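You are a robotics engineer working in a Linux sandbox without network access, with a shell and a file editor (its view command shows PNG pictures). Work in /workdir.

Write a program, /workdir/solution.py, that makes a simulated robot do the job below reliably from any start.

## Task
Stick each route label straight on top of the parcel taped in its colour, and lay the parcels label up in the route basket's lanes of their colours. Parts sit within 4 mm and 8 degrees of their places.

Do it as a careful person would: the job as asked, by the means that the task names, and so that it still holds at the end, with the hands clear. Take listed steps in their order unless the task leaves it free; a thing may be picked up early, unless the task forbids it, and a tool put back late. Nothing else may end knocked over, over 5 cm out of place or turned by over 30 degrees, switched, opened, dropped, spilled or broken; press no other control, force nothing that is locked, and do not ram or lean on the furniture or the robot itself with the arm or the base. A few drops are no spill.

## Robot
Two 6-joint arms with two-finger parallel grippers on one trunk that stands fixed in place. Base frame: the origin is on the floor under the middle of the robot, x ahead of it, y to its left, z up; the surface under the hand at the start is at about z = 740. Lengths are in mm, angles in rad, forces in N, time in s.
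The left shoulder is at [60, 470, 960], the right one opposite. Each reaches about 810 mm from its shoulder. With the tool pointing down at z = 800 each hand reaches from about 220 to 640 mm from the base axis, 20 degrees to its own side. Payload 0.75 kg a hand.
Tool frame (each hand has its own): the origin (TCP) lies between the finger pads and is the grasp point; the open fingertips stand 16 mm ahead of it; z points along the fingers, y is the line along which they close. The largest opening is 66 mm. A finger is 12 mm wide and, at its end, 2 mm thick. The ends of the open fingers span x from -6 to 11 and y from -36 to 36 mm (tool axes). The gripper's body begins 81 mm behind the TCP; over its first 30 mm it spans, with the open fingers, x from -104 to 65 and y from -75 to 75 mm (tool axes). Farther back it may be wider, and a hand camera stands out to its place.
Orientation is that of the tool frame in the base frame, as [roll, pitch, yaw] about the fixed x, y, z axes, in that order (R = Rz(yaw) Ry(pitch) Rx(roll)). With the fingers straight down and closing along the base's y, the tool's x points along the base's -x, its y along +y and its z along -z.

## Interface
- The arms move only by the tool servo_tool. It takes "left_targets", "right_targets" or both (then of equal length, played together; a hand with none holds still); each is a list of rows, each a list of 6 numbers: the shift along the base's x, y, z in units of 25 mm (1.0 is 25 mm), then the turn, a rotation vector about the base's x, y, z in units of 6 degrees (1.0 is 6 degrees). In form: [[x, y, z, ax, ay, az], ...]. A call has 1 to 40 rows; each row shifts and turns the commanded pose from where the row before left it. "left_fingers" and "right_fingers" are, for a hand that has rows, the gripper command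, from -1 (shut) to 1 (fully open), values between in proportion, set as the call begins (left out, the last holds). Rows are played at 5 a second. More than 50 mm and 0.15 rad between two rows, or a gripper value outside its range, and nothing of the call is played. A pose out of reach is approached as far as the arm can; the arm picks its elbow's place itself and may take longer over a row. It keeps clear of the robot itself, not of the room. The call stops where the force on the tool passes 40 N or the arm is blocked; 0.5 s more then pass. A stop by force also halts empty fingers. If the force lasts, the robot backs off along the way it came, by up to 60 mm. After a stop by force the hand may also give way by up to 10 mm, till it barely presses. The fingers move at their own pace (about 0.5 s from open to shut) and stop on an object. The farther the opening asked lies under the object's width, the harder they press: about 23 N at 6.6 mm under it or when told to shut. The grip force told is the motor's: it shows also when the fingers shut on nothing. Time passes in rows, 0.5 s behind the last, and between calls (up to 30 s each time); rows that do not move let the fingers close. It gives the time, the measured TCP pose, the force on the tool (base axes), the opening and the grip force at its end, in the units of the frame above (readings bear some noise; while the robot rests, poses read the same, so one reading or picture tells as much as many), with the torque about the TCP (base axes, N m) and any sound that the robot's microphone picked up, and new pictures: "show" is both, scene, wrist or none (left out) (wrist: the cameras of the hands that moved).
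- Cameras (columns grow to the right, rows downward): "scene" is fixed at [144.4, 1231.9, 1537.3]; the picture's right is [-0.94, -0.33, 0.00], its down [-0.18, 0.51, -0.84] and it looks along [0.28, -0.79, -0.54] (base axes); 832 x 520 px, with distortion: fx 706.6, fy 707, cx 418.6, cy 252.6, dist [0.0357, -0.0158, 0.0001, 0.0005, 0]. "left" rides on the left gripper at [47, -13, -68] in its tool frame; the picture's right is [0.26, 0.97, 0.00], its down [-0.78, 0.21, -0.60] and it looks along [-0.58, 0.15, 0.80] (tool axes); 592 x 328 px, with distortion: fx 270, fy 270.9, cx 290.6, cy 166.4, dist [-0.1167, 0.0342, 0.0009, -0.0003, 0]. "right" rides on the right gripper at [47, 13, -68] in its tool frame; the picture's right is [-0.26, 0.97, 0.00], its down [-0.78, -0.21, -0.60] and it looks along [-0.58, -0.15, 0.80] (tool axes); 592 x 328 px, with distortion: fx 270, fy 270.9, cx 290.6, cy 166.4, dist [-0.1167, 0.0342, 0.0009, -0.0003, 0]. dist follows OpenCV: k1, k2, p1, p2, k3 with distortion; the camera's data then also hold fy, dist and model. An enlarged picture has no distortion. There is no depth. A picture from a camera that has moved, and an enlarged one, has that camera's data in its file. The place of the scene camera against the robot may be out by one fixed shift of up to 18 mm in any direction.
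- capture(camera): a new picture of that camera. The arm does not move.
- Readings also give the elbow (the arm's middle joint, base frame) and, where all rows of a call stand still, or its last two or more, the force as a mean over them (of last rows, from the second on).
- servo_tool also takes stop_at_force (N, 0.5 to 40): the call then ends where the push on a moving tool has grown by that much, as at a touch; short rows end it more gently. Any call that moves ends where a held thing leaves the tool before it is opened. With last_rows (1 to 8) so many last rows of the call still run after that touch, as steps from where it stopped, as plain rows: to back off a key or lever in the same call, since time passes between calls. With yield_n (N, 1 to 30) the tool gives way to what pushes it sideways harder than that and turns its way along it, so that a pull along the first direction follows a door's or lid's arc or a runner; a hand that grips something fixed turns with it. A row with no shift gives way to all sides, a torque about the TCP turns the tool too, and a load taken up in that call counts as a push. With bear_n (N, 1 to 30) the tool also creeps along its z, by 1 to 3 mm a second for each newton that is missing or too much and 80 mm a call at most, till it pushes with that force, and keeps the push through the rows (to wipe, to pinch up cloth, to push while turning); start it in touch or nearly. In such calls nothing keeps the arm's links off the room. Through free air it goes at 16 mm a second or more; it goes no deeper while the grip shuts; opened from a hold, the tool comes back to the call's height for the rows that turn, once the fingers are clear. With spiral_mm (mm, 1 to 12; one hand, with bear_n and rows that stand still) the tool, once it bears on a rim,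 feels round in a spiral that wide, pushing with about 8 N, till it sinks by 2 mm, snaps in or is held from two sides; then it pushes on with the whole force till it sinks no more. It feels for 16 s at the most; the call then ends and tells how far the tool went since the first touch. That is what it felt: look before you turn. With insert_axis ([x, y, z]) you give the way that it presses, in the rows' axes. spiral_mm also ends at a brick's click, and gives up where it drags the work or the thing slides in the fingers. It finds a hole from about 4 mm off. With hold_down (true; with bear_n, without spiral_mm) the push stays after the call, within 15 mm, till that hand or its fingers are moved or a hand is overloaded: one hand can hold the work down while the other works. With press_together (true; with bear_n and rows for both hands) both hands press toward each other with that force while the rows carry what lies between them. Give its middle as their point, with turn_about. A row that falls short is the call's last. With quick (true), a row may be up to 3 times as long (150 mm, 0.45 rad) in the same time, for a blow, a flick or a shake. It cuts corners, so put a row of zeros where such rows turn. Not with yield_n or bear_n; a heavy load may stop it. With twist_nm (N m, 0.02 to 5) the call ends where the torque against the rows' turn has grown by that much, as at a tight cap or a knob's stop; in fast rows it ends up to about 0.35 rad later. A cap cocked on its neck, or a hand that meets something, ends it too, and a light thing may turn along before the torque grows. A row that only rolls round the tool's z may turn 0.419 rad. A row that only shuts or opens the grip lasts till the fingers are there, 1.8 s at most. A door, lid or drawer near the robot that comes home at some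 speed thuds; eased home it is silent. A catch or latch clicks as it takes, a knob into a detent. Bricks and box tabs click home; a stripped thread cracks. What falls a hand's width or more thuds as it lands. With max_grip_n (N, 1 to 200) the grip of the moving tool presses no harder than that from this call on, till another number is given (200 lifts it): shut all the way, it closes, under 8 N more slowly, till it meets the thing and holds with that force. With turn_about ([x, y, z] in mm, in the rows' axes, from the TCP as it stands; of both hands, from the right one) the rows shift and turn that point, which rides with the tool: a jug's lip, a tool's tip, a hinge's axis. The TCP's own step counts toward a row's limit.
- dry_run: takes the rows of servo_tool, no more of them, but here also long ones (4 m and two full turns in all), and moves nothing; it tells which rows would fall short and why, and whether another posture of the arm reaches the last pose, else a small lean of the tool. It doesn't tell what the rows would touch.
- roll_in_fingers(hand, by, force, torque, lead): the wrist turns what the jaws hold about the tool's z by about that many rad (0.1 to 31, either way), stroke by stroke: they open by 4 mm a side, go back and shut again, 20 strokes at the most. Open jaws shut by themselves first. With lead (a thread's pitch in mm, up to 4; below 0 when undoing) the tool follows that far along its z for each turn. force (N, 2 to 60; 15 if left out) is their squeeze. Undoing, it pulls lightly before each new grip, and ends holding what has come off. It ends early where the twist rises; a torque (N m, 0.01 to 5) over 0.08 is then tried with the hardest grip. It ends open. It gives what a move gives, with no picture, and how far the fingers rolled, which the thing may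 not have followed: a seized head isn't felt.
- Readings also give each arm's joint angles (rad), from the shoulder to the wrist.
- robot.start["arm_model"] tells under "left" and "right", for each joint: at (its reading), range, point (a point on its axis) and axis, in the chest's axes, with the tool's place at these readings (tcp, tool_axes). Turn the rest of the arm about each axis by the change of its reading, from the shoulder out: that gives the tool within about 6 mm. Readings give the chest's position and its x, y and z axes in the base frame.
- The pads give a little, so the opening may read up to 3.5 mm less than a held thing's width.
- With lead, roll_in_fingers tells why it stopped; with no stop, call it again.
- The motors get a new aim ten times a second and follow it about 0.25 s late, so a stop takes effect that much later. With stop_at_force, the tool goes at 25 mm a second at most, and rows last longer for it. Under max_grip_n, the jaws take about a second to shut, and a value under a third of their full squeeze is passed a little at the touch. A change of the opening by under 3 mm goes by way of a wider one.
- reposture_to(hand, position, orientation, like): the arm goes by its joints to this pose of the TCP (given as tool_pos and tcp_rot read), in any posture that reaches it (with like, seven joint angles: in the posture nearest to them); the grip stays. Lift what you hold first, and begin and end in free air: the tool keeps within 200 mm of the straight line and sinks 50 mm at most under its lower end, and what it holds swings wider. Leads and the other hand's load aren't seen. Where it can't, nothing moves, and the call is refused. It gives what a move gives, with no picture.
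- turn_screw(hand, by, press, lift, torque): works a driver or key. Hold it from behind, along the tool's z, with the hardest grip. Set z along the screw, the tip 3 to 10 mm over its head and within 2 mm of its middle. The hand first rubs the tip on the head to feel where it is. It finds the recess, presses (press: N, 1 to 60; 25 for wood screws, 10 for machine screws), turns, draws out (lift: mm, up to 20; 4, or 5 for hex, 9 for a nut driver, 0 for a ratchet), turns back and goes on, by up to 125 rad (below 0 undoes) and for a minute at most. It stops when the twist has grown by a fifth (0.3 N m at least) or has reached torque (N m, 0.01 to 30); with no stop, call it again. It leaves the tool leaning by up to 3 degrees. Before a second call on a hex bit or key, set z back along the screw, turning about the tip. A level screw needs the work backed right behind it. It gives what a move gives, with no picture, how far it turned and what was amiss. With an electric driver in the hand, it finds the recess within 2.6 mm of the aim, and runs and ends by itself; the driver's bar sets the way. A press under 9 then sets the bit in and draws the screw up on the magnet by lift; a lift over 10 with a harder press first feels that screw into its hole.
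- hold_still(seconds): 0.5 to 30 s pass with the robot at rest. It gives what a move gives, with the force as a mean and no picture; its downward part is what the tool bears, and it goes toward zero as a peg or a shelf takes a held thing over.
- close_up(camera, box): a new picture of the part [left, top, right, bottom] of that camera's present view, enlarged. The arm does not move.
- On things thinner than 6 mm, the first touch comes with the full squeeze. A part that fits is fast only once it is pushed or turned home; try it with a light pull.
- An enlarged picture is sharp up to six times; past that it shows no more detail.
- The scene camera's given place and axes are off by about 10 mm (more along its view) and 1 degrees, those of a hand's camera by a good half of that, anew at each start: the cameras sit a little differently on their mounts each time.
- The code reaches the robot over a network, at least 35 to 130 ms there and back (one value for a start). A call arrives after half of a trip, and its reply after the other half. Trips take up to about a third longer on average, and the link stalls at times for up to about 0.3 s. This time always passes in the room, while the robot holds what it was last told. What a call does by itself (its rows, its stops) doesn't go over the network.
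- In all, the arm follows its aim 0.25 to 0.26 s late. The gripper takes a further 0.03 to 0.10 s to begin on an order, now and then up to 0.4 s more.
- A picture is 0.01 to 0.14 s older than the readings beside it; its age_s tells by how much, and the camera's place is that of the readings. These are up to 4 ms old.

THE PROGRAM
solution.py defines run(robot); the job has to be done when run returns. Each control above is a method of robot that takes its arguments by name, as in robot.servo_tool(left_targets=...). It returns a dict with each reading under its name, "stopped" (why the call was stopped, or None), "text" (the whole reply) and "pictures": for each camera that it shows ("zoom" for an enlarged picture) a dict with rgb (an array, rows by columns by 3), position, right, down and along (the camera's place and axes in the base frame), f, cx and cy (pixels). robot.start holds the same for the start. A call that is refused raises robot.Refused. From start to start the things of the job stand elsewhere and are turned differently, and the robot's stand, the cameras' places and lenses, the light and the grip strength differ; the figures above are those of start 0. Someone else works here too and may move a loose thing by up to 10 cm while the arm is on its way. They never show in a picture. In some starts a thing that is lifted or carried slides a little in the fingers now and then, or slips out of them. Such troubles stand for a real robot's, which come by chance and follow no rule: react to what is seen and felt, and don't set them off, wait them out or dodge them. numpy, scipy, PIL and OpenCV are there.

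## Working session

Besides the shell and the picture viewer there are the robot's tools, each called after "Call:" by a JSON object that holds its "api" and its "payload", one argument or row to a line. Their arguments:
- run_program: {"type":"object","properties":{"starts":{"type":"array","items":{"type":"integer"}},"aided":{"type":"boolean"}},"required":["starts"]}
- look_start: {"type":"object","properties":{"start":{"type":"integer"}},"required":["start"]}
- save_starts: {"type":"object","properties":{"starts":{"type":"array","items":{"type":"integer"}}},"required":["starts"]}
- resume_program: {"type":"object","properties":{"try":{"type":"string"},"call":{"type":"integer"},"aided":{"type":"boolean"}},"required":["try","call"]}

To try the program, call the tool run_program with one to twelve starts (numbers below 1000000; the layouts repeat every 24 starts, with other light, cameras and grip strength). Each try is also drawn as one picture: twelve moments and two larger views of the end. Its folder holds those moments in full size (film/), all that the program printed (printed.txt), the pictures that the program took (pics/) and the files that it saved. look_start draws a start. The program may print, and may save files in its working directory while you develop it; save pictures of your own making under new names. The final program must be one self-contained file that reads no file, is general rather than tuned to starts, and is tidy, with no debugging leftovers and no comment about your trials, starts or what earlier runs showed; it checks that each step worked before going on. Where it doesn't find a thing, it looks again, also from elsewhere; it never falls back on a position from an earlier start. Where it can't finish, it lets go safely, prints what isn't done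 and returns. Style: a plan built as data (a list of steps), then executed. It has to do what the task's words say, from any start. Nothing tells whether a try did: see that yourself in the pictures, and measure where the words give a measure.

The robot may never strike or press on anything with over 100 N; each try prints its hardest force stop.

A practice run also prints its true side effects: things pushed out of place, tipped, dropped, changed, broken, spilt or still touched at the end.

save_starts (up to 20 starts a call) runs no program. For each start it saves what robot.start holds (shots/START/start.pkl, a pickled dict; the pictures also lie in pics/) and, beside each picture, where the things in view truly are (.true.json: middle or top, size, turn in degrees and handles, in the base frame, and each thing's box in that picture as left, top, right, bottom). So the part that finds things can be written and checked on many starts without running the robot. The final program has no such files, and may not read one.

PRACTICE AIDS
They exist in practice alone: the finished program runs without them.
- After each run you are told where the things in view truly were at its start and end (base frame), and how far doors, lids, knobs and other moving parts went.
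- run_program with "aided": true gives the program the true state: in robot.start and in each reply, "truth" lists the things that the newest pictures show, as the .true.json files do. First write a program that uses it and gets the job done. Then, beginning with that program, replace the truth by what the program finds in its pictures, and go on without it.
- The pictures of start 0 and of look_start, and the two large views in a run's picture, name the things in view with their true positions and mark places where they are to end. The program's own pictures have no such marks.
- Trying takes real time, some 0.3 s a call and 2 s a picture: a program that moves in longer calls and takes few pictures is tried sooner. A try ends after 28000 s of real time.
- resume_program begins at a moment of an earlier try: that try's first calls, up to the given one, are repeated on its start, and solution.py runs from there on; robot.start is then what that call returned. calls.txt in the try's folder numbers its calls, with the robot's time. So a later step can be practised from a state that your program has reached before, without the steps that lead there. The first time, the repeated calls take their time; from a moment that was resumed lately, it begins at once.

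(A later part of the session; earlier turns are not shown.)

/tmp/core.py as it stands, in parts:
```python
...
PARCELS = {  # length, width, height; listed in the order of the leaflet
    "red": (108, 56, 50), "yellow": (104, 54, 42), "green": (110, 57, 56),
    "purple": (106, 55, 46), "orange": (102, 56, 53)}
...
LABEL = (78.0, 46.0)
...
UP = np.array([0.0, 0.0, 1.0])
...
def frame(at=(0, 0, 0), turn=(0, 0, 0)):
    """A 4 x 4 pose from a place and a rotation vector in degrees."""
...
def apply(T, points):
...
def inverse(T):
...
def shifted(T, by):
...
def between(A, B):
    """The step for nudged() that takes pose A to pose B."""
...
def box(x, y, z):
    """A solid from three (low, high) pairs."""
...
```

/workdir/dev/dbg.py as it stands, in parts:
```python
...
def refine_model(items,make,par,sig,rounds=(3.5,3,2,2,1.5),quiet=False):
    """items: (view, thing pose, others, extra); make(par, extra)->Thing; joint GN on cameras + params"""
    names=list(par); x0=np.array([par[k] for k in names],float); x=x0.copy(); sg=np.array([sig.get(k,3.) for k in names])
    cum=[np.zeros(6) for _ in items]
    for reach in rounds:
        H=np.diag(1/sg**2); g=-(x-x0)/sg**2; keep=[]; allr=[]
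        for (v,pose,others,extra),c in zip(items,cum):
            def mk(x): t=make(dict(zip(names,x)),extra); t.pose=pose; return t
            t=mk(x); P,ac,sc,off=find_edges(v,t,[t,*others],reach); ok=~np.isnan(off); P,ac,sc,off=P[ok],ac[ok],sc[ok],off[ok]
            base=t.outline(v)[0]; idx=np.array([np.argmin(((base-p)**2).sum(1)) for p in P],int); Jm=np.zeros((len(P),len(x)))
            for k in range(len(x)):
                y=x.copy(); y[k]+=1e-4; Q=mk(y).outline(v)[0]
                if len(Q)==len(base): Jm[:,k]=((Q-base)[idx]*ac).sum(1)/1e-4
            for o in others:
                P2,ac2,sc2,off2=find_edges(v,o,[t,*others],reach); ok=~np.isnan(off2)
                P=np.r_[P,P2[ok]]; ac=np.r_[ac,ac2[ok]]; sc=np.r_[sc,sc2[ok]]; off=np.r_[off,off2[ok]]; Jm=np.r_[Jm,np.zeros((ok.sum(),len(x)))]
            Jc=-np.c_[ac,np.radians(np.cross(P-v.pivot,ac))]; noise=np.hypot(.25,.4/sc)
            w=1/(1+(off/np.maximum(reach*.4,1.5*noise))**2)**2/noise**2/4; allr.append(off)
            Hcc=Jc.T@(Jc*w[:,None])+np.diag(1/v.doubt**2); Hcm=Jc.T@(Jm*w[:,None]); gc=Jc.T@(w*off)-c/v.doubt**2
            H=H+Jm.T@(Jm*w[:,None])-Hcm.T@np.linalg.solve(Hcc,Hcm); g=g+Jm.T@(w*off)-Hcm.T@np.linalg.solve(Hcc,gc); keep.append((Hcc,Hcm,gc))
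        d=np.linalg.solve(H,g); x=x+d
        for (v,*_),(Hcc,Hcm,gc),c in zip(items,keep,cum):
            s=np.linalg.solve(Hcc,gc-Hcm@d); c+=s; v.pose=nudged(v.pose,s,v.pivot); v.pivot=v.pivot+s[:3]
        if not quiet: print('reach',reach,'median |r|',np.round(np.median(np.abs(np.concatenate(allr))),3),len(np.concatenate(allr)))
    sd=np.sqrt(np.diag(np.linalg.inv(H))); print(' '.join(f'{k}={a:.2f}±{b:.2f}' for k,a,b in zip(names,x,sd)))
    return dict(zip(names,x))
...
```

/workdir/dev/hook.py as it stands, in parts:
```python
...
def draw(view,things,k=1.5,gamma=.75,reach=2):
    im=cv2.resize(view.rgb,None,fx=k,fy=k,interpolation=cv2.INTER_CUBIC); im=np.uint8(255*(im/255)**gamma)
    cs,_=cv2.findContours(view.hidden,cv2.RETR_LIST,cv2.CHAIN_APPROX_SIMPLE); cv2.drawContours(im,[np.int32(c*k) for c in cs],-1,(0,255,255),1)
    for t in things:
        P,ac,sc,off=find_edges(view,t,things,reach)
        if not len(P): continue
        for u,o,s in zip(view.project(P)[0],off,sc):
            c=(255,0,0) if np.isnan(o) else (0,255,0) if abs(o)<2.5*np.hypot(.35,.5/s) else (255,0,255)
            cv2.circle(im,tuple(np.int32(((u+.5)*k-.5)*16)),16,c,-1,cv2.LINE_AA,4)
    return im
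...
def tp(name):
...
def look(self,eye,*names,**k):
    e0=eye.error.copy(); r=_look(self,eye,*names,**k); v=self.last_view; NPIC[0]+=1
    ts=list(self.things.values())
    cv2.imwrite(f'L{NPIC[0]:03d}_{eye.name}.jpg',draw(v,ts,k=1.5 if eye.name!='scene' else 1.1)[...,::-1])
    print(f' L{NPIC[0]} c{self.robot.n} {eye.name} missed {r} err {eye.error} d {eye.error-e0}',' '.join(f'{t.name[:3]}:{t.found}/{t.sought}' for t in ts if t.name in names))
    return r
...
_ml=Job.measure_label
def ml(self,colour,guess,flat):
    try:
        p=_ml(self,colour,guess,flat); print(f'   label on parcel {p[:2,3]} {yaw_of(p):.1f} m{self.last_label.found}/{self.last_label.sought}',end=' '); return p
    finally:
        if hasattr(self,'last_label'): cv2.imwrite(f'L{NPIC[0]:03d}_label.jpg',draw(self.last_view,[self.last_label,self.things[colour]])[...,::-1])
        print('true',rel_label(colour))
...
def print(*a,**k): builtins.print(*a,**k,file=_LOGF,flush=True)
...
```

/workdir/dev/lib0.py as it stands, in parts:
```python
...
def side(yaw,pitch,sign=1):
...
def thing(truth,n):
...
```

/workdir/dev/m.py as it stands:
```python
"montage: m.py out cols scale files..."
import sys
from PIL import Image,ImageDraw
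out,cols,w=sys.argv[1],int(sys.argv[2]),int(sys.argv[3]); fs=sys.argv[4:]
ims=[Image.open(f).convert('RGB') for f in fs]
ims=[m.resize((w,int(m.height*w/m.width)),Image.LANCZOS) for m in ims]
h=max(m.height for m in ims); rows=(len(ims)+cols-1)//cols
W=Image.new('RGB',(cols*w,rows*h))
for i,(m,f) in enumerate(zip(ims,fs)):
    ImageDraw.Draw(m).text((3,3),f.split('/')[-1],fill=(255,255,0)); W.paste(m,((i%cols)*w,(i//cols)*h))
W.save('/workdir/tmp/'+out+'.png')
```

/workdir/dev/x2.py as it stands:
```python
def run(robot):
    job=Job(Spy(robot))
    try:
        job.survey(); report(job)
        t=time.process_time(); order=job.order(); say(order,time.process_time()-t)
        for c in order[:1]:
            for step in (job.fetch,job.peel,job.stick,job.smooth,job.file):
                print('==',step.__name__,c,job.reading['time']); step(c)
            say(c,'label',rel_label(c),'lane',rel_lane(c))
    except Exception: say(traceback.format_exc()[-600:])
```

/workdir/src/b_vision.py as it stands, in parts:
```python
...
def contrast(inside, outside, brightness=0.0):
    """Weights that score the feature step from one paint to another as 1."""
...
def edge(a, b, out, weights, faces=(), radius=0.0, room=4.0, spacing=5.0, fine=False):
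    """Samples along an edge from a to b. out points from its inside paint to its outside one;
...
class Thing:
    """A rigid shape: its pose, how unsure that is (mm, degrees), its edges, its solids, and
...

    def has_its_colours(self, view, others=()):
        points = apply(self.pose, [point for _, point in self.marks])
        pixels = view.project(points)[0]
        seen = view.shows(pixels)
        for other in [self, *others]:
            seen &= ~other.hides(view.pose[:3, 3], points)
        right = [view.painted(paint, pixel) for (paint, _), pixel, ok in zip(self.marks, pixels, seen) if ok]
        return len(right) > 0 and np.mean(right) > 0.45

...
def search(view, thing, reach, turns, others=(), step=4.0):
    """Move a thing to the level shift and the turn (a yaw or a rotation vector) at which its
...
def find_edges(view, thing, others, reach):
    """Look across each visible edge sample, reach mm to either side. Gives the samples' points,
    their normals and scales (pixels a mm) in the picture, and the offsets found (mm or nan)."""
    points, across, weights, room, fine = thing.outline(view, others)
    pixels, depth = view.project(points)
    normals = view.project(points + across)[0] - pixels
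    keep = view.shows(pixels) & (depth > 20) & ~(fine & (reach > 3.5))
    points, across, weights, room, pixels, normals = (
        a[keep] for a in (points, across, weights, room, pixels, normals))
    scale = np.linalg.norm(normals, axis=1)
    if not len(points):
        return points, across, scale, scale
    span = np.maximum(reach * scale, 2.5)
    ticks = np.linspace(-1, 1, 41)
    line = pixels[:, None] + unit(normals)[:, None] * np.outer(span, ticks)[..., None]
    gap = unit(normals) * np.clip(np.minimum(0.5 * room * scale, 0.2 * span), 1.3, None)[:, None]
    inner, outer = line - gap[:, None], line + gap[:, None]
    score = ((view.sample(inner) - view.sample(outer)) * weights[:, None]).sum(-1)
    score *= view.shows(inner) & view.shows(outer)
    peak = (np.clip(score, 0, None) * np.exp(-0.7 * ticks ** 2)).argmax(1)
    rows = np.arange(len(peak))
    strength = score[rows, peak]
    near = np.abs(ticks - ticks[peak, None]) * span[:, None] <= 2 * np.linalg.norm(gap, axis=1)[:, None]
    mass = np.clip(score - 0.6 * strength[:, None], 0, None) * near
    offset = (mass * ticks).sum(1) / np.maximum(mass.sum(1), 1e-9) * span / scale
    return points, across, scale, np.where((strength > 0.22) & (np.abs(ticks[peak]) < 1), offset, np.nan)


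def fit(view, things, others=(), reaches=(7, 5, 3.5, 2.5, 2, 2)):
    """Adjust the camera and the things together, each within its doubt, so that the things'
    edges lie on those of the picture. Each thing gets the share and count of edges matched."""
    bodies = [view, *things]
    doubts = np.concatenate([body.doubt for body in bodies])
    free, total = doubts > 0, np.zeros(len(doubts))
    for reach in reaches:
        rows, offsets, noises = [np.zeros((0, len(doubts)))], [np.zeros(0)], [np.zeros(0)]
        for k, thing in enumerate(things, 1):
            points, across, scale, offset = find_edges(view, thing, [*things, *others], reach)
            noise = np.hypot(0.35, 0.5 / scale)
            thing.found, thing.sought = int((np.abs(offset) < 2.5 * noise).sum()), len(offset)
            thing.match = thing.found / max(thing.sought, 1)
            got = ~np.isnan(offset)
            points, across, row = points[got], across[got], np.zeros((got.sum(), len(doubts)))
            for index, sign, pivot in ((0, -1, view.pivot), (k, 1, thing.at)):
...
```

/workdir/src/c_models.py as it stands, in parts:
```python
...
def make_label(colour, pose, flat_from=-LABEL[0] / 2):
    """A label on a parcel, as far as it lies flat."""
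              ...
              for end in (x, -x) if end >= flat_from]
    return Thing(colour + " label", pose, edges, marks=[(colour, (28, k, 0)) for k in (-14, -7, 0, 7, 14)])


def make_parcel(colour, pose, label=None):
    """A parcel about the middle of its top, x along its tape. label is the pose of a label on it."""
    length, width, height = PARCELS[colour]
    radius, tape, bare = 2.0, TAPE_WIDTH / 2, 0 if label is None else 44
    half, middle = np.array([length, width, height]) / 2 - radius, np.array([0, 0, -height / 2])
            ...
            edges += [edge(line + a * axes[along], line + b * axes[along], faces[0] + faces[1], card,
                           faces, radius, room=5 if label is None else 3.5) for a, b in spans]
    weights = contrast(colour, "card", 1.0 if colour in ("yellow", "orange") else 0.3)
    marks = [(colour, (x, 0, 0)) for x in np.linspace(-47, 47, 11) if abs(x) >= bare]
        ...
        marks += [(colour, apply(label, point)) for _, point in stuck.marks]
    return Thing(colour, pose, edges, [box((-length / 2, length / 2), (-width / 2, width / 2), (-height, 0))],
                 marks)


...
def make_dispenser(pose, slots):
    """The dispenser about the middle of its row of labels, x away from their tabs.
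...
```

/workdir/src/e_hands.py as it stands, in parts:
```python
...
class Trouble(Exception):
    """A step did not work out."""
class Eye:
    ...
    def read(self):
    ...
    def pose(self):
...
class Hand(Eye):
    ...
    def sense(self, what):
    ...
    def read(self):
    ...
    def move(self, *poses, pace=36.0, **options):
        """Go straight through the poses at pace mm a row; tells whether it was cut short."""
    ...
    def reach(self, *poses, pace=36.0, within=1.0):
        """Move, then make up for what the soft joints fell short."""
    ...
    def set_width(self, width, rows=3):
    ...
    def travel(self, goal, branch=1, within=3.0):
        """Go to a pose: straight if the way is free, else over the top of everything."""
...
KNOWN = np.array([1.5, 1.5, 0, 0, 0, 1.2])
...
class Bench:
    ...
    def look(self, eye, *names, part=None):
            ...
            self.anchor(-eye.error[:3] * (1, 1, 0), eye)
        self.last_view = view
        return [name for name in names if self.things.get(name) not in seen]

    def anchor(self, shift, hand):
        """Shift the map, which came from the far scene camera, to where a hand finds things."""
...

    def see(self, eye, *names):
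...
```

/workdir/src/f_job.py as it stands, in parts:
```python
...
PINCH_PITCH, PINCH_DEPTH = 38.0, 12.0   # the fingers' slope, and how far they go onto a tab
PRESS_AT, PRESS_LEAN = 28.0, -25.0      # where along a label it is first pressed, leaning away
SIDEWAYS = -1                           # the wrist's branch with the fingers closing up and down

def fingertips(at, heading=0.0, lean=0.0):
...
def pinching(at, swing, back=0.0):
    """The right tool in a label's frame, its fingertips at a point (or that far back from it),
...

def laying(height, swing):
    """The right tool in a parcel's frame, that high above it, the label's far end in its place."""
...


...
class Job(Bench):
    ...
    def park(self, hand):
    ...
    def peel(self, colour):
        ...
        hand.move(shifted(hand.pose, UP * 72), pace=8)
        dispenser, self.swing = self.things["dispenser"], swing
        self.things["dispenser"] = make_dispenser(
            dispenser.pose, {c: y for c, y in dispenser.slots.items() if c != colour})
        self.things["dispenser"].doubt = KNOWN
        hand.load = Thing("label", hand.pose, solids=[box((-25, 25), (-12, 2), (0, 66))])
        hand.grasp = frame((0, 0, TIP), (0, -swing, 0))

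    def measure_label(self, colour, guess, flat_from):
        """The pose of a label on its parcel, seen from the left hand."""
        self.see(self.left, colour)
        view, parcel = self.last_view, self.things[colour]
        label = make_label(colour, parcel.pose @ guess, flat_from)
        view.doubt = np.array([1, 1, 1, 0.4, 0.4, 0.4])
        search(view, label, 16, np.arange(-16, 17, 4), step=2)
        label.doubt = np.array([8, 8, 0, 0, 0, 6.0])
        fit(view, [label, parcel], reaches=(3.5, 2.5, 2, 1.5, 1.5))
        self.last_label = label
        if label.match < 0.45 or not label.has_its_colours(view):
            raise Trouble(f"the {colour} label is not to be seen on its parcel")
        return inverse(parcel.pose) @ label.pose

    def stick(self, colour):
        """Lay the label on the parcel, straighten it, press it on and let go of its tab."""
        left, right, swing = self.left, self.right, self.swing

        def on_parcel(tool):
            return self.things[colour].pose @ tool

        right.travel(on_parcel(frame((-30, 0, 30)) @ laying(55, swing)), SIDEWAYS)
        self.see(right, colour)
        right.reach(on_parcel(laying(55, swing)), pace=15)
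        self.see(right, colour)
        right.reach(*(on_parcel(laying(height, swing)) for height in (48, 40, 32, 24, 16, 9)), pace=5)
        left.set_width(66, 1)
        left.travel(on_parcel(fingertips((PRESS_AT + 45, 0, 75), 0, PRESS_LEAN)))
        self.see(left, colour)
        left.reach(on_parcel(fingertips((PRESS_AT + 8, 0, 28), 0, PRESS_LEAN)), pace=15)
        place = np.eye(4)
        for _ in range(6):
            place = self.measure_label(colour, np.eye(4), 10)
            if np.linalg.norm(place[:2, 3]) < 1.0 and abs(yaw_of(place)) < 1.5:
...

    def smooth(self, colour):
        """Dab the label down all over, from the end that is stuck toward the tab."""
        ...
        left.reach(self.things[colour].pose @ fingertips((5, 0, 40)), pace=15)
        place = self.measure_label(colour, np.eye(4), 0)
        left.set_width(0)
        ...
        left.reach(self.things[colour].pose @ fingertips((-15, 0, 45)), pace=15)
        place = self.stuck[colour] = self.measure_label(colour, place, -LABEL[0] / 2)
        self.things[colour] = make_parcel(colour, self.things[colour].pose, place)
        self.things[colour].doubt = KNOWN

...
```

View /workdir/tmp/a.png

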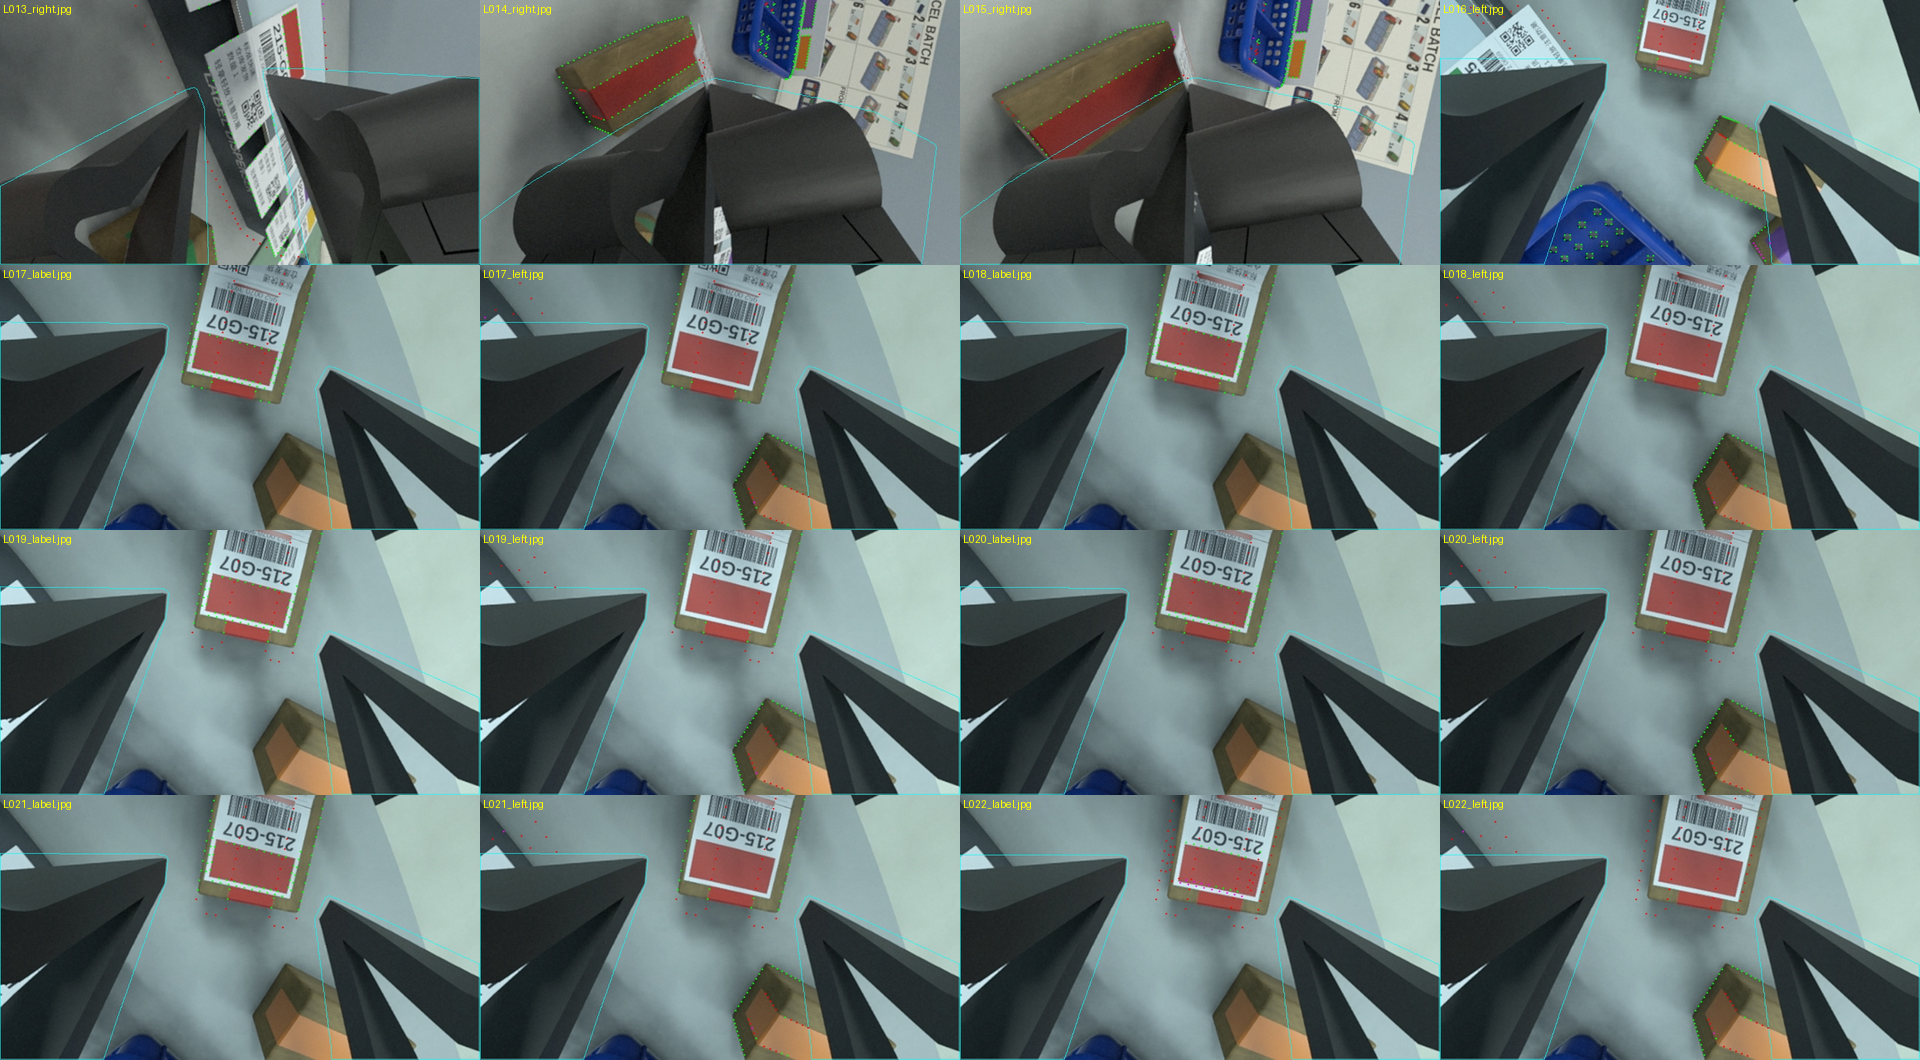

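```bash
cd /workdir/src && cat > ../dev/sub.py <<'E'
import os
os.chdir('/workdir/src')
def sub(f,a,b):
    s=open(f).read(); assert s.count(a)==1,(f,s.count(a),a); open(f,'w').write(s.replace(a,b))
def cut(f,a,b,new):
    "replace from a up to (not including) b"
    s=open(f).read(); i=s.index(a); j=len(s) if b is None else s.index(b,i); open(f,'w').write(s[:i]+new+s[j:])
E
cd ../dev; python3 - <<'E'
from sub import *
sub('b_vision.py','''    """Look across each visible edge sample, reach mm to either side. Gives the samples' points,
    their normals and scales (pixels a mm) in the picture, and the offsets found (mm or nan)."""''','''    """Look across each visible edge sample, reach mm to either side. Gives the samples' points,
    outward directions, fineness and scales (pixels a mm), and the offsets found (mm or nan)."""''')
sub('b_vision.py','''    points, across, weights, room, pixels, normals = (
        a[keep] for a in (points, across, weights, room, pixels, normals))''','''    points, across, weights, room, fine, pixels, normals = (
        a[keep] for a in (points, across, weights, room, fine, pixels, normals))''')
sub('b_vision.py','return points, across, scale, scale','return points, across, fine, scale, scale')
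sub('b_vision.py','    return points, across, scale, np.where((strength > 0.22) & (np.abs(ticks[peak]) < 1), offset, np.nan)','''    offset[(strength < 0.22) | (np.abs(ticks[peak]) == 1)] = np.nan
    return points, across, fine, scale, offset''')
cut('b_vision.py','            points, across, scale, offset = find_edges','            got = ~np.isnan','''            points, across, fine, scale, offset = find_edges(view, thing, [*things, *others], reach)
            noise = np.hypot(0.35, 0.5 / scale)
            thing.rate(np.abs(offset) < 2.5 * noise, across, fine)
''')
sub('b_vision.py','''    def has_its_colours(self''','''    def rate(self, hits, across, fine):
        """Note how many edge samples were found, and their share along the weaker direction."""
        self.found, self.sought = int(hits.sum()), len(hits)
        share, endwise = self.found / max(self.sought, 1), np.abs(across @ self.pose[:3, 1]) < 0.6
        self.match = min((hits[group].sum() + 4 * share) / (group.sum() + 4)
                         for group in (endwise & ~fine, ~endwise & ~fine))

    def has_its_colours(self''')
sub('c_models.py','''def make_parcel(colour, pose, label=None):
    """A parcel about the middle of its top, x along its tape. label is the pose of a label on it."""''','''def make_parcel(colour, pose, covered=False, label=None):
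    """A parcel about the middle of its top, x along its tape. A label may cover the tape; label
    is its pose on the parcel once that is known."""''')
sub('c_models.py','0 if label is None else 44','44 * covered')
sub('c_models.py','faces, radius, room=5 if label is None else 3.5) for a, b in spans]','faces, radius, 3.5 if covered else 5, 3 if along == 1 else 5) for a, b in spans]')
sub('c_models.py','''    weights = contrast(colour, "card", 1.0 if colour''','''    for sx in (1, -1):
        edges.append(edge((sx * half[0], 2 - tape, -radius), (sx * half[0], tape - 2, -radius), (sx, 0, 1),
                          contrast(colour, "table"), [(sx, 0, 0), UP], radius, 5, 3))
    weights = contrast(colour, "card", 1.0 if colour''')
sub('c_models.py','''    return Thing(colour, pose, edges, [box((-length / 2, length / 2), (-width / 2, width / 2), (-height, 0))],
                 marks)''','''    solid = box((-length / 2, length / 2), (-width / 2, width / 2), (-height, 0))
    return Thing(colour, pose, edges, [solid], marks)''')
sub('e_hands.py','''        self.last_view = view
''','''        self.last_view, self.last_seen = view, seen
''')
sub('e_hands.py','''    def anchor(self''','''    def remake(self, thing):
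        """Put a new shape of a thing on the map."""
        thing.doubt = KNOWN
        self.things[thing.name] = thing

    def anchor(self''')
cut('f_job.py','''        dispenser, self.swing = self.things''','''    def smooth(self''','''        dispenser, self.swing = self.things["dispenser"], swing
        self.remake(make_dispenser(dispenser.pose, {c: y for c, y in dispenser.slots.items() if c != colour}))
        hand.load = make_label(colour, np.eye(4))
        hand.grasp = inverse(pinching((0, 0, 0), swing)) @ hanging(PINCH_PITCH + 4, PINCH_DEPTH - LABEL[0] / 2)

    def measure_label(self, colour, guess, doubt, flat_from=-LABEL[0] / 2):
        """The pose of a label in the frame of its parcel, seen from the left hand."""
        self.see(self.left, colour)
        view, parcel = self.last_view, self.things[colour]
        label = make_label(colour, parcel.pose @ guess, flat_from)
        search(view, label, 20, np.arange(-12, 13, 4), step=2)
        label.doubt, view.doubt = np.array(doubt, float), np.zeros(6)
        fit(view, [label], reaches=(5, 3.5, 3.5, 2.5, 2, 1.5, 1.5))
        self.last_label = label
        if label.match < 0.5 or not label.has_its_colours(view):
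            raise Trouble(f"the {colour} label is not to be seen at its parcel")
        return inverse(parcel.pose) @ label.pose

    def stick(self, colour):
        """Bring the label's far end down in its place, lay it, press it on and let go."""
        left, right, end = self.left, self.right, LABEL[0] / 2

        def on_parcel(pose):
            return self.things[colour].pose @ pose

        def held():
            return inverse(self.things[colour].pose) @ right.pose @ right.grasp

        def hover(gap, slope):
            return on_parcel(frame((end, 0, gap)) @ hanging(slope, end)) @ inverse(right.grasp)

        right.travel(shifted(hover(45, PINCH_PITCH + 4), -30 * self.things[colour].pose[:3, 0]), SIDEWAYS)
        self.see(right, colour)
        right.reach(hover(16, PINCH_PITCH + 4), pace=15)
        self.remake(make_parcel(colour, self.things[colour].pose, covered=True))
        left.set_width(66, 1)
        left.travel(on_parcel(fingertips((65, 0, 70), 0, PRESS_LEAN)))
        self.see(left, colour)
        left.reach(on_parcel(fingertips((46, 0, 34), 0, PRESS_LEAN)), pace=15)
        for gap in (8, 4, 4, 4, 4, 4):
            place = self.measure_label(colour, held(), (10, 10, 8, 4, 4, 4))
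            right.grasp = inverse(right.pose) @ on_parcel(place)
            slope = np.degrees(np.arcsin(-place[2, 0]))
            miss = between(place, frame((end, 0, gap)) @ hanging(slope, end))
            print('      end',apply(place,(end,0,0)),'slope',round(slope,1),'miss',miss)
            if gap == 4 and np.abs(miss).max() < 1.0:
                break
            right.move(hover(gap, slope), pace=4)
        start, free = hover(0, slope), LABEL[0] - PINCH_DEPTH
        arc = [free * np.array([-np.cos(a), 0, np.sin(a)]) for a in np.radians(np.linspace(slope, 10, 7))]
        for point in arc:
            right.move(shifted(start, self.things[colour].pose[:3, :3] @ (point - arc[0])), pace=3)
            try:
                s=np.degrees(np.arctan2(point[2],-point[0])); s=max(0,slope-1.5*(slope-s))
                place=self.measure_label(colour, frame((end,0,0))@hanging(s,end), (6,6,1,3,3,3),15); print('      end',apply(place,(end,0,0)),np.degrees(np.arcsin(-place[2, 0])).round(1),tp(colour)[:2,3])
            except Trouble as e: print(e)
        left.set_width(0)
        left.reach(on_parcel(fingertips((PRESS_AT, 0, 8), 0, PRESS_LEAN)), pace=8)
        left.move(on_parcel(fingertips((PRESS_AT, 0, -6), 0, PRESS_LEAN)), pace=3)
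        print('press force',left.sense('wrist_force'),between(left.pose,on_parcel(fingertips((PRESS_AT, 0, 0), 0, PRESS_LEAN))))
        right.load = None
        right.set_width(8)
        back = self.things[colour].pose[:3, 0]
        right.move(shifted(right.pose, -12 * back), shifted(right.pose, -30 * back + 4 * UP), pace=4)
        right.move(shifted(right.pose, -40 * back + 40 * UP))
        left.move(shifted(left.pose, UP * 40), pace=10)
        self.park(right)

''')
sub('f_job.py','''def laying(height''','''def hanging(slope, x):
    """A label sloping down toward its band, with the point x of its middle line at the origin."""
    return frame(turn=(0, slope, 0)) @ frame((-x, 0, 0))


def laying(height''')
sub('f_job.py','self.measure_label(colour, np.eye(4), 0)','self.measure_label(colour, np.eye(4), FLAT, 0)')
sub('f_job.py','self.measure_label(colour, place, -LABEL[0] / 2)','self.measure_label(colour, place, FLAT)')
sub('f_job.py','''        self.things[colour] = make_parcel(colour, self.things[colour].pose, place)
        self.things[colour].doubt = KNOWN''','''        self.remake(make_parcel(colour, self.things[colour].pose, True, place))''')
sub('f_job.py','SIDEWAYS = -1 ','FLAT = (8, 8, 0, 0, 0, 6)               # the doubt about a label that lies on its parcel\nSIDEWAYS = -1 ')
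sub('c_models.py','''    return Thing(colour + " label", pose, edges, marks=[(colour, (28, k, 0)) for k in (-14, -7, 0, 7, 14)])''','''    return Thing(colour + " label", pose, edges, [box((-x, x), (-y, y), (-0.2, 0))],
                 [(colour, (28, k, 0)) for k in (-14, -7, 0, 7, 14)])''')
s=open('../dev/hook.py').read()
s=s.replace("P,ac,sc,off=find_edges","P,ac,_,sc,off=find_edges").replace("def ml(self,colour,guess,flat):","def ml(self,colour,*a):").replace("_ml(self,colour,guess,flat)","_ml(self,colour,*a)").replace(" d {eye.error-e0}","")
s=s.replace("' '.join(f'{t.name[:3]}:{t.found}/{t.sought}' for t in ts if t.name in names))","' '.join(f'{t.name[:3]}:{t.found}/{t.sought}~{t.match:.2f}' for t in ts if t.name in names or t in self.last_seen))")
s=s.replace("ts=list(self.things.values())","ts=list(self.things.values())+[h.load for h in self.hands if h.load and h.load.name not in PARCELS and 0]")
open('../dev/hook.py','w').write(s)
s=open('../dev/dbg.py').read().replace("P,ac,sc,off=find_edges","P,ac,_,sc,off=find_edges").replace("P2,ac2,sc2,off2=find","P2,ac2,_,sc2,off2=find"); open('../dev/dbg.py','w').write(s)
E
sed -i "s/t=time.process_time(); order=job.order(); say(order,time.process_time()-t)/job.order.__func__; order=['red']; job.known_bench=cv2.convexHull(np.vstack([apply(t.pose, solid_points(s, 999)) for t in job.things.values() for s in t.solids])[:,:2].astype(np.float32))/" x2.py; ./b.sh x2
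```

```text
1363 lines
```

Call:
{"api": "run_program", "payload": {
  "starts": [3],
  "aided": true
}}

```text
start 3: the program ran to its end; ended at 33 s after 23 calls; force stops 0; side effects: none; picture: runs/013_start3/film.png
truly, at the start (base frame, mm): route basket middle [527.0, 320.0, 787.0], turned -82.0 degrees; red-taped parcel middle [344.0, 17.0, 765.0], turned -123.0 degrees; red route label middle [469.0, -34.0, 815.0], turned -87.0 degrees; yellow-taped parcel middle [336.0, 549.0, 761.0], turned 6.0 degrees; yellow route label middle [477.0, -217.0, 815.0], turned -87.0 degrees; green-taped parcel middle [367.0, -155.0, 768.0], turned -17.0 degrees; green route label middle [466.0, 27.0, 815.0], turned -87.0 degrees; purple-taped parcel middle [361.0, 333.0, 763.0], turned -168.0 degrees; purple route label middle [474.0, -156.0, 815.0], turned -87.0 degrees; orange-taped parcel middle [353.0, 196.0, 766.0], turned -150.0 degrees; orange route label middle [472.0, -95.0, 815.0], turned -87.0 degrees; label dispenser middle [507.0, -94.0, 777.0], turned -87.0 degrees
truly, at the end (base frame, mm): route basket middle [527.0, 320.0, 787.0], turned -82.0 degrees; red-taped parcel middle [344.0, 17.0, 765.0], turned -123.0 degrees; red route label middle [469.0, -34.0, 815.0], turned -87.0 degrees; yellow-taped parcel middle [336.0, 549.0, 761.0], turned 6.0 degrees; yellow route label middle [477.0, -217.0, 815.0], turned -87.0 degrees; green-taped parcel middle [367.0, -155.0, 768.0], turned -17.0 degrees; green route label middle [466.0, 27.0, 815.0], turned -87.0 degrees; purple-taped parcel middle [361.0, 333.0, 763.0], turned -168.0 degrees; purple route label middle [474.0, -156.0, 815.0], turned -87.0 degrees; orange-taped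 parcel middle [353.0, 196.0, 766.0], turned -150.0 degrees; orange route label middle [472.0, -95.0, 815.0], turned -87.0 degrees; label dispenser middle [507.0, -94.0, 777.0], turned -87.0 degrees; track roller middle [525.0, -535.0, 762.0], turned 90.0 degrees; track roller middle [525.0, -578.0, 762.0], turned 90.0 degrees; brake roller middle [525.0, -615.0, 762.0], turned 90.0 degrees; roller rest middle [525.0, -618.0, 746.0], turned -90.0 degrees
truly, parts that move: brown folding box inner wall turns from 90 (shut) to 0 (open) degrees: -0 at the start, -0 to -0 on the way, -0 at the end; brown folding box left front ear turns from 90 (shut) to 0 (open) degrees: -0 at the start, -0 to -0 on the way, -0 at the end; brown folding box wall top turns from 90 (shut) to 0 (open) degrees: -0 at the start, -0 to -0 on the way, -0 at the end
Traceback (most recent call last):
  File "solution.py", line 1361, in run
    print('==',step.__name__,c,job.reading['time']); step(c)
                                                     ~~~~^^^
  File "solution.py", line 1172, in fetch
    self.pick(hand, colour, grasp)
    ~~~~~~~~~^^^^^^^^^^^^^^^^^^^^^
  File "solution.py", line 1131, in pick
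    self.see(hand, colour)
    ~~~~~~~~^^^^^^^^^^^^^^
  File "solution.py", line 920, in see
    raise Trouble(f"the {eye.name} camera does not see the {missed[0]} where it was")
<run_path>.Trouble: the left camera does not see the red where it was
```

```bash
cd /workdir/runs/013_start3; sed -n '/== stick/,$p' log.txt | cut -c1-150 | head -90; python3 ../../dev/m.py a 5 384 $(ls L*label.jpg | tail -15) $(ls L*left.jpg | tail -8)
```

```text
ls: cannot access 'L*label.jpg': No such file or directory
```

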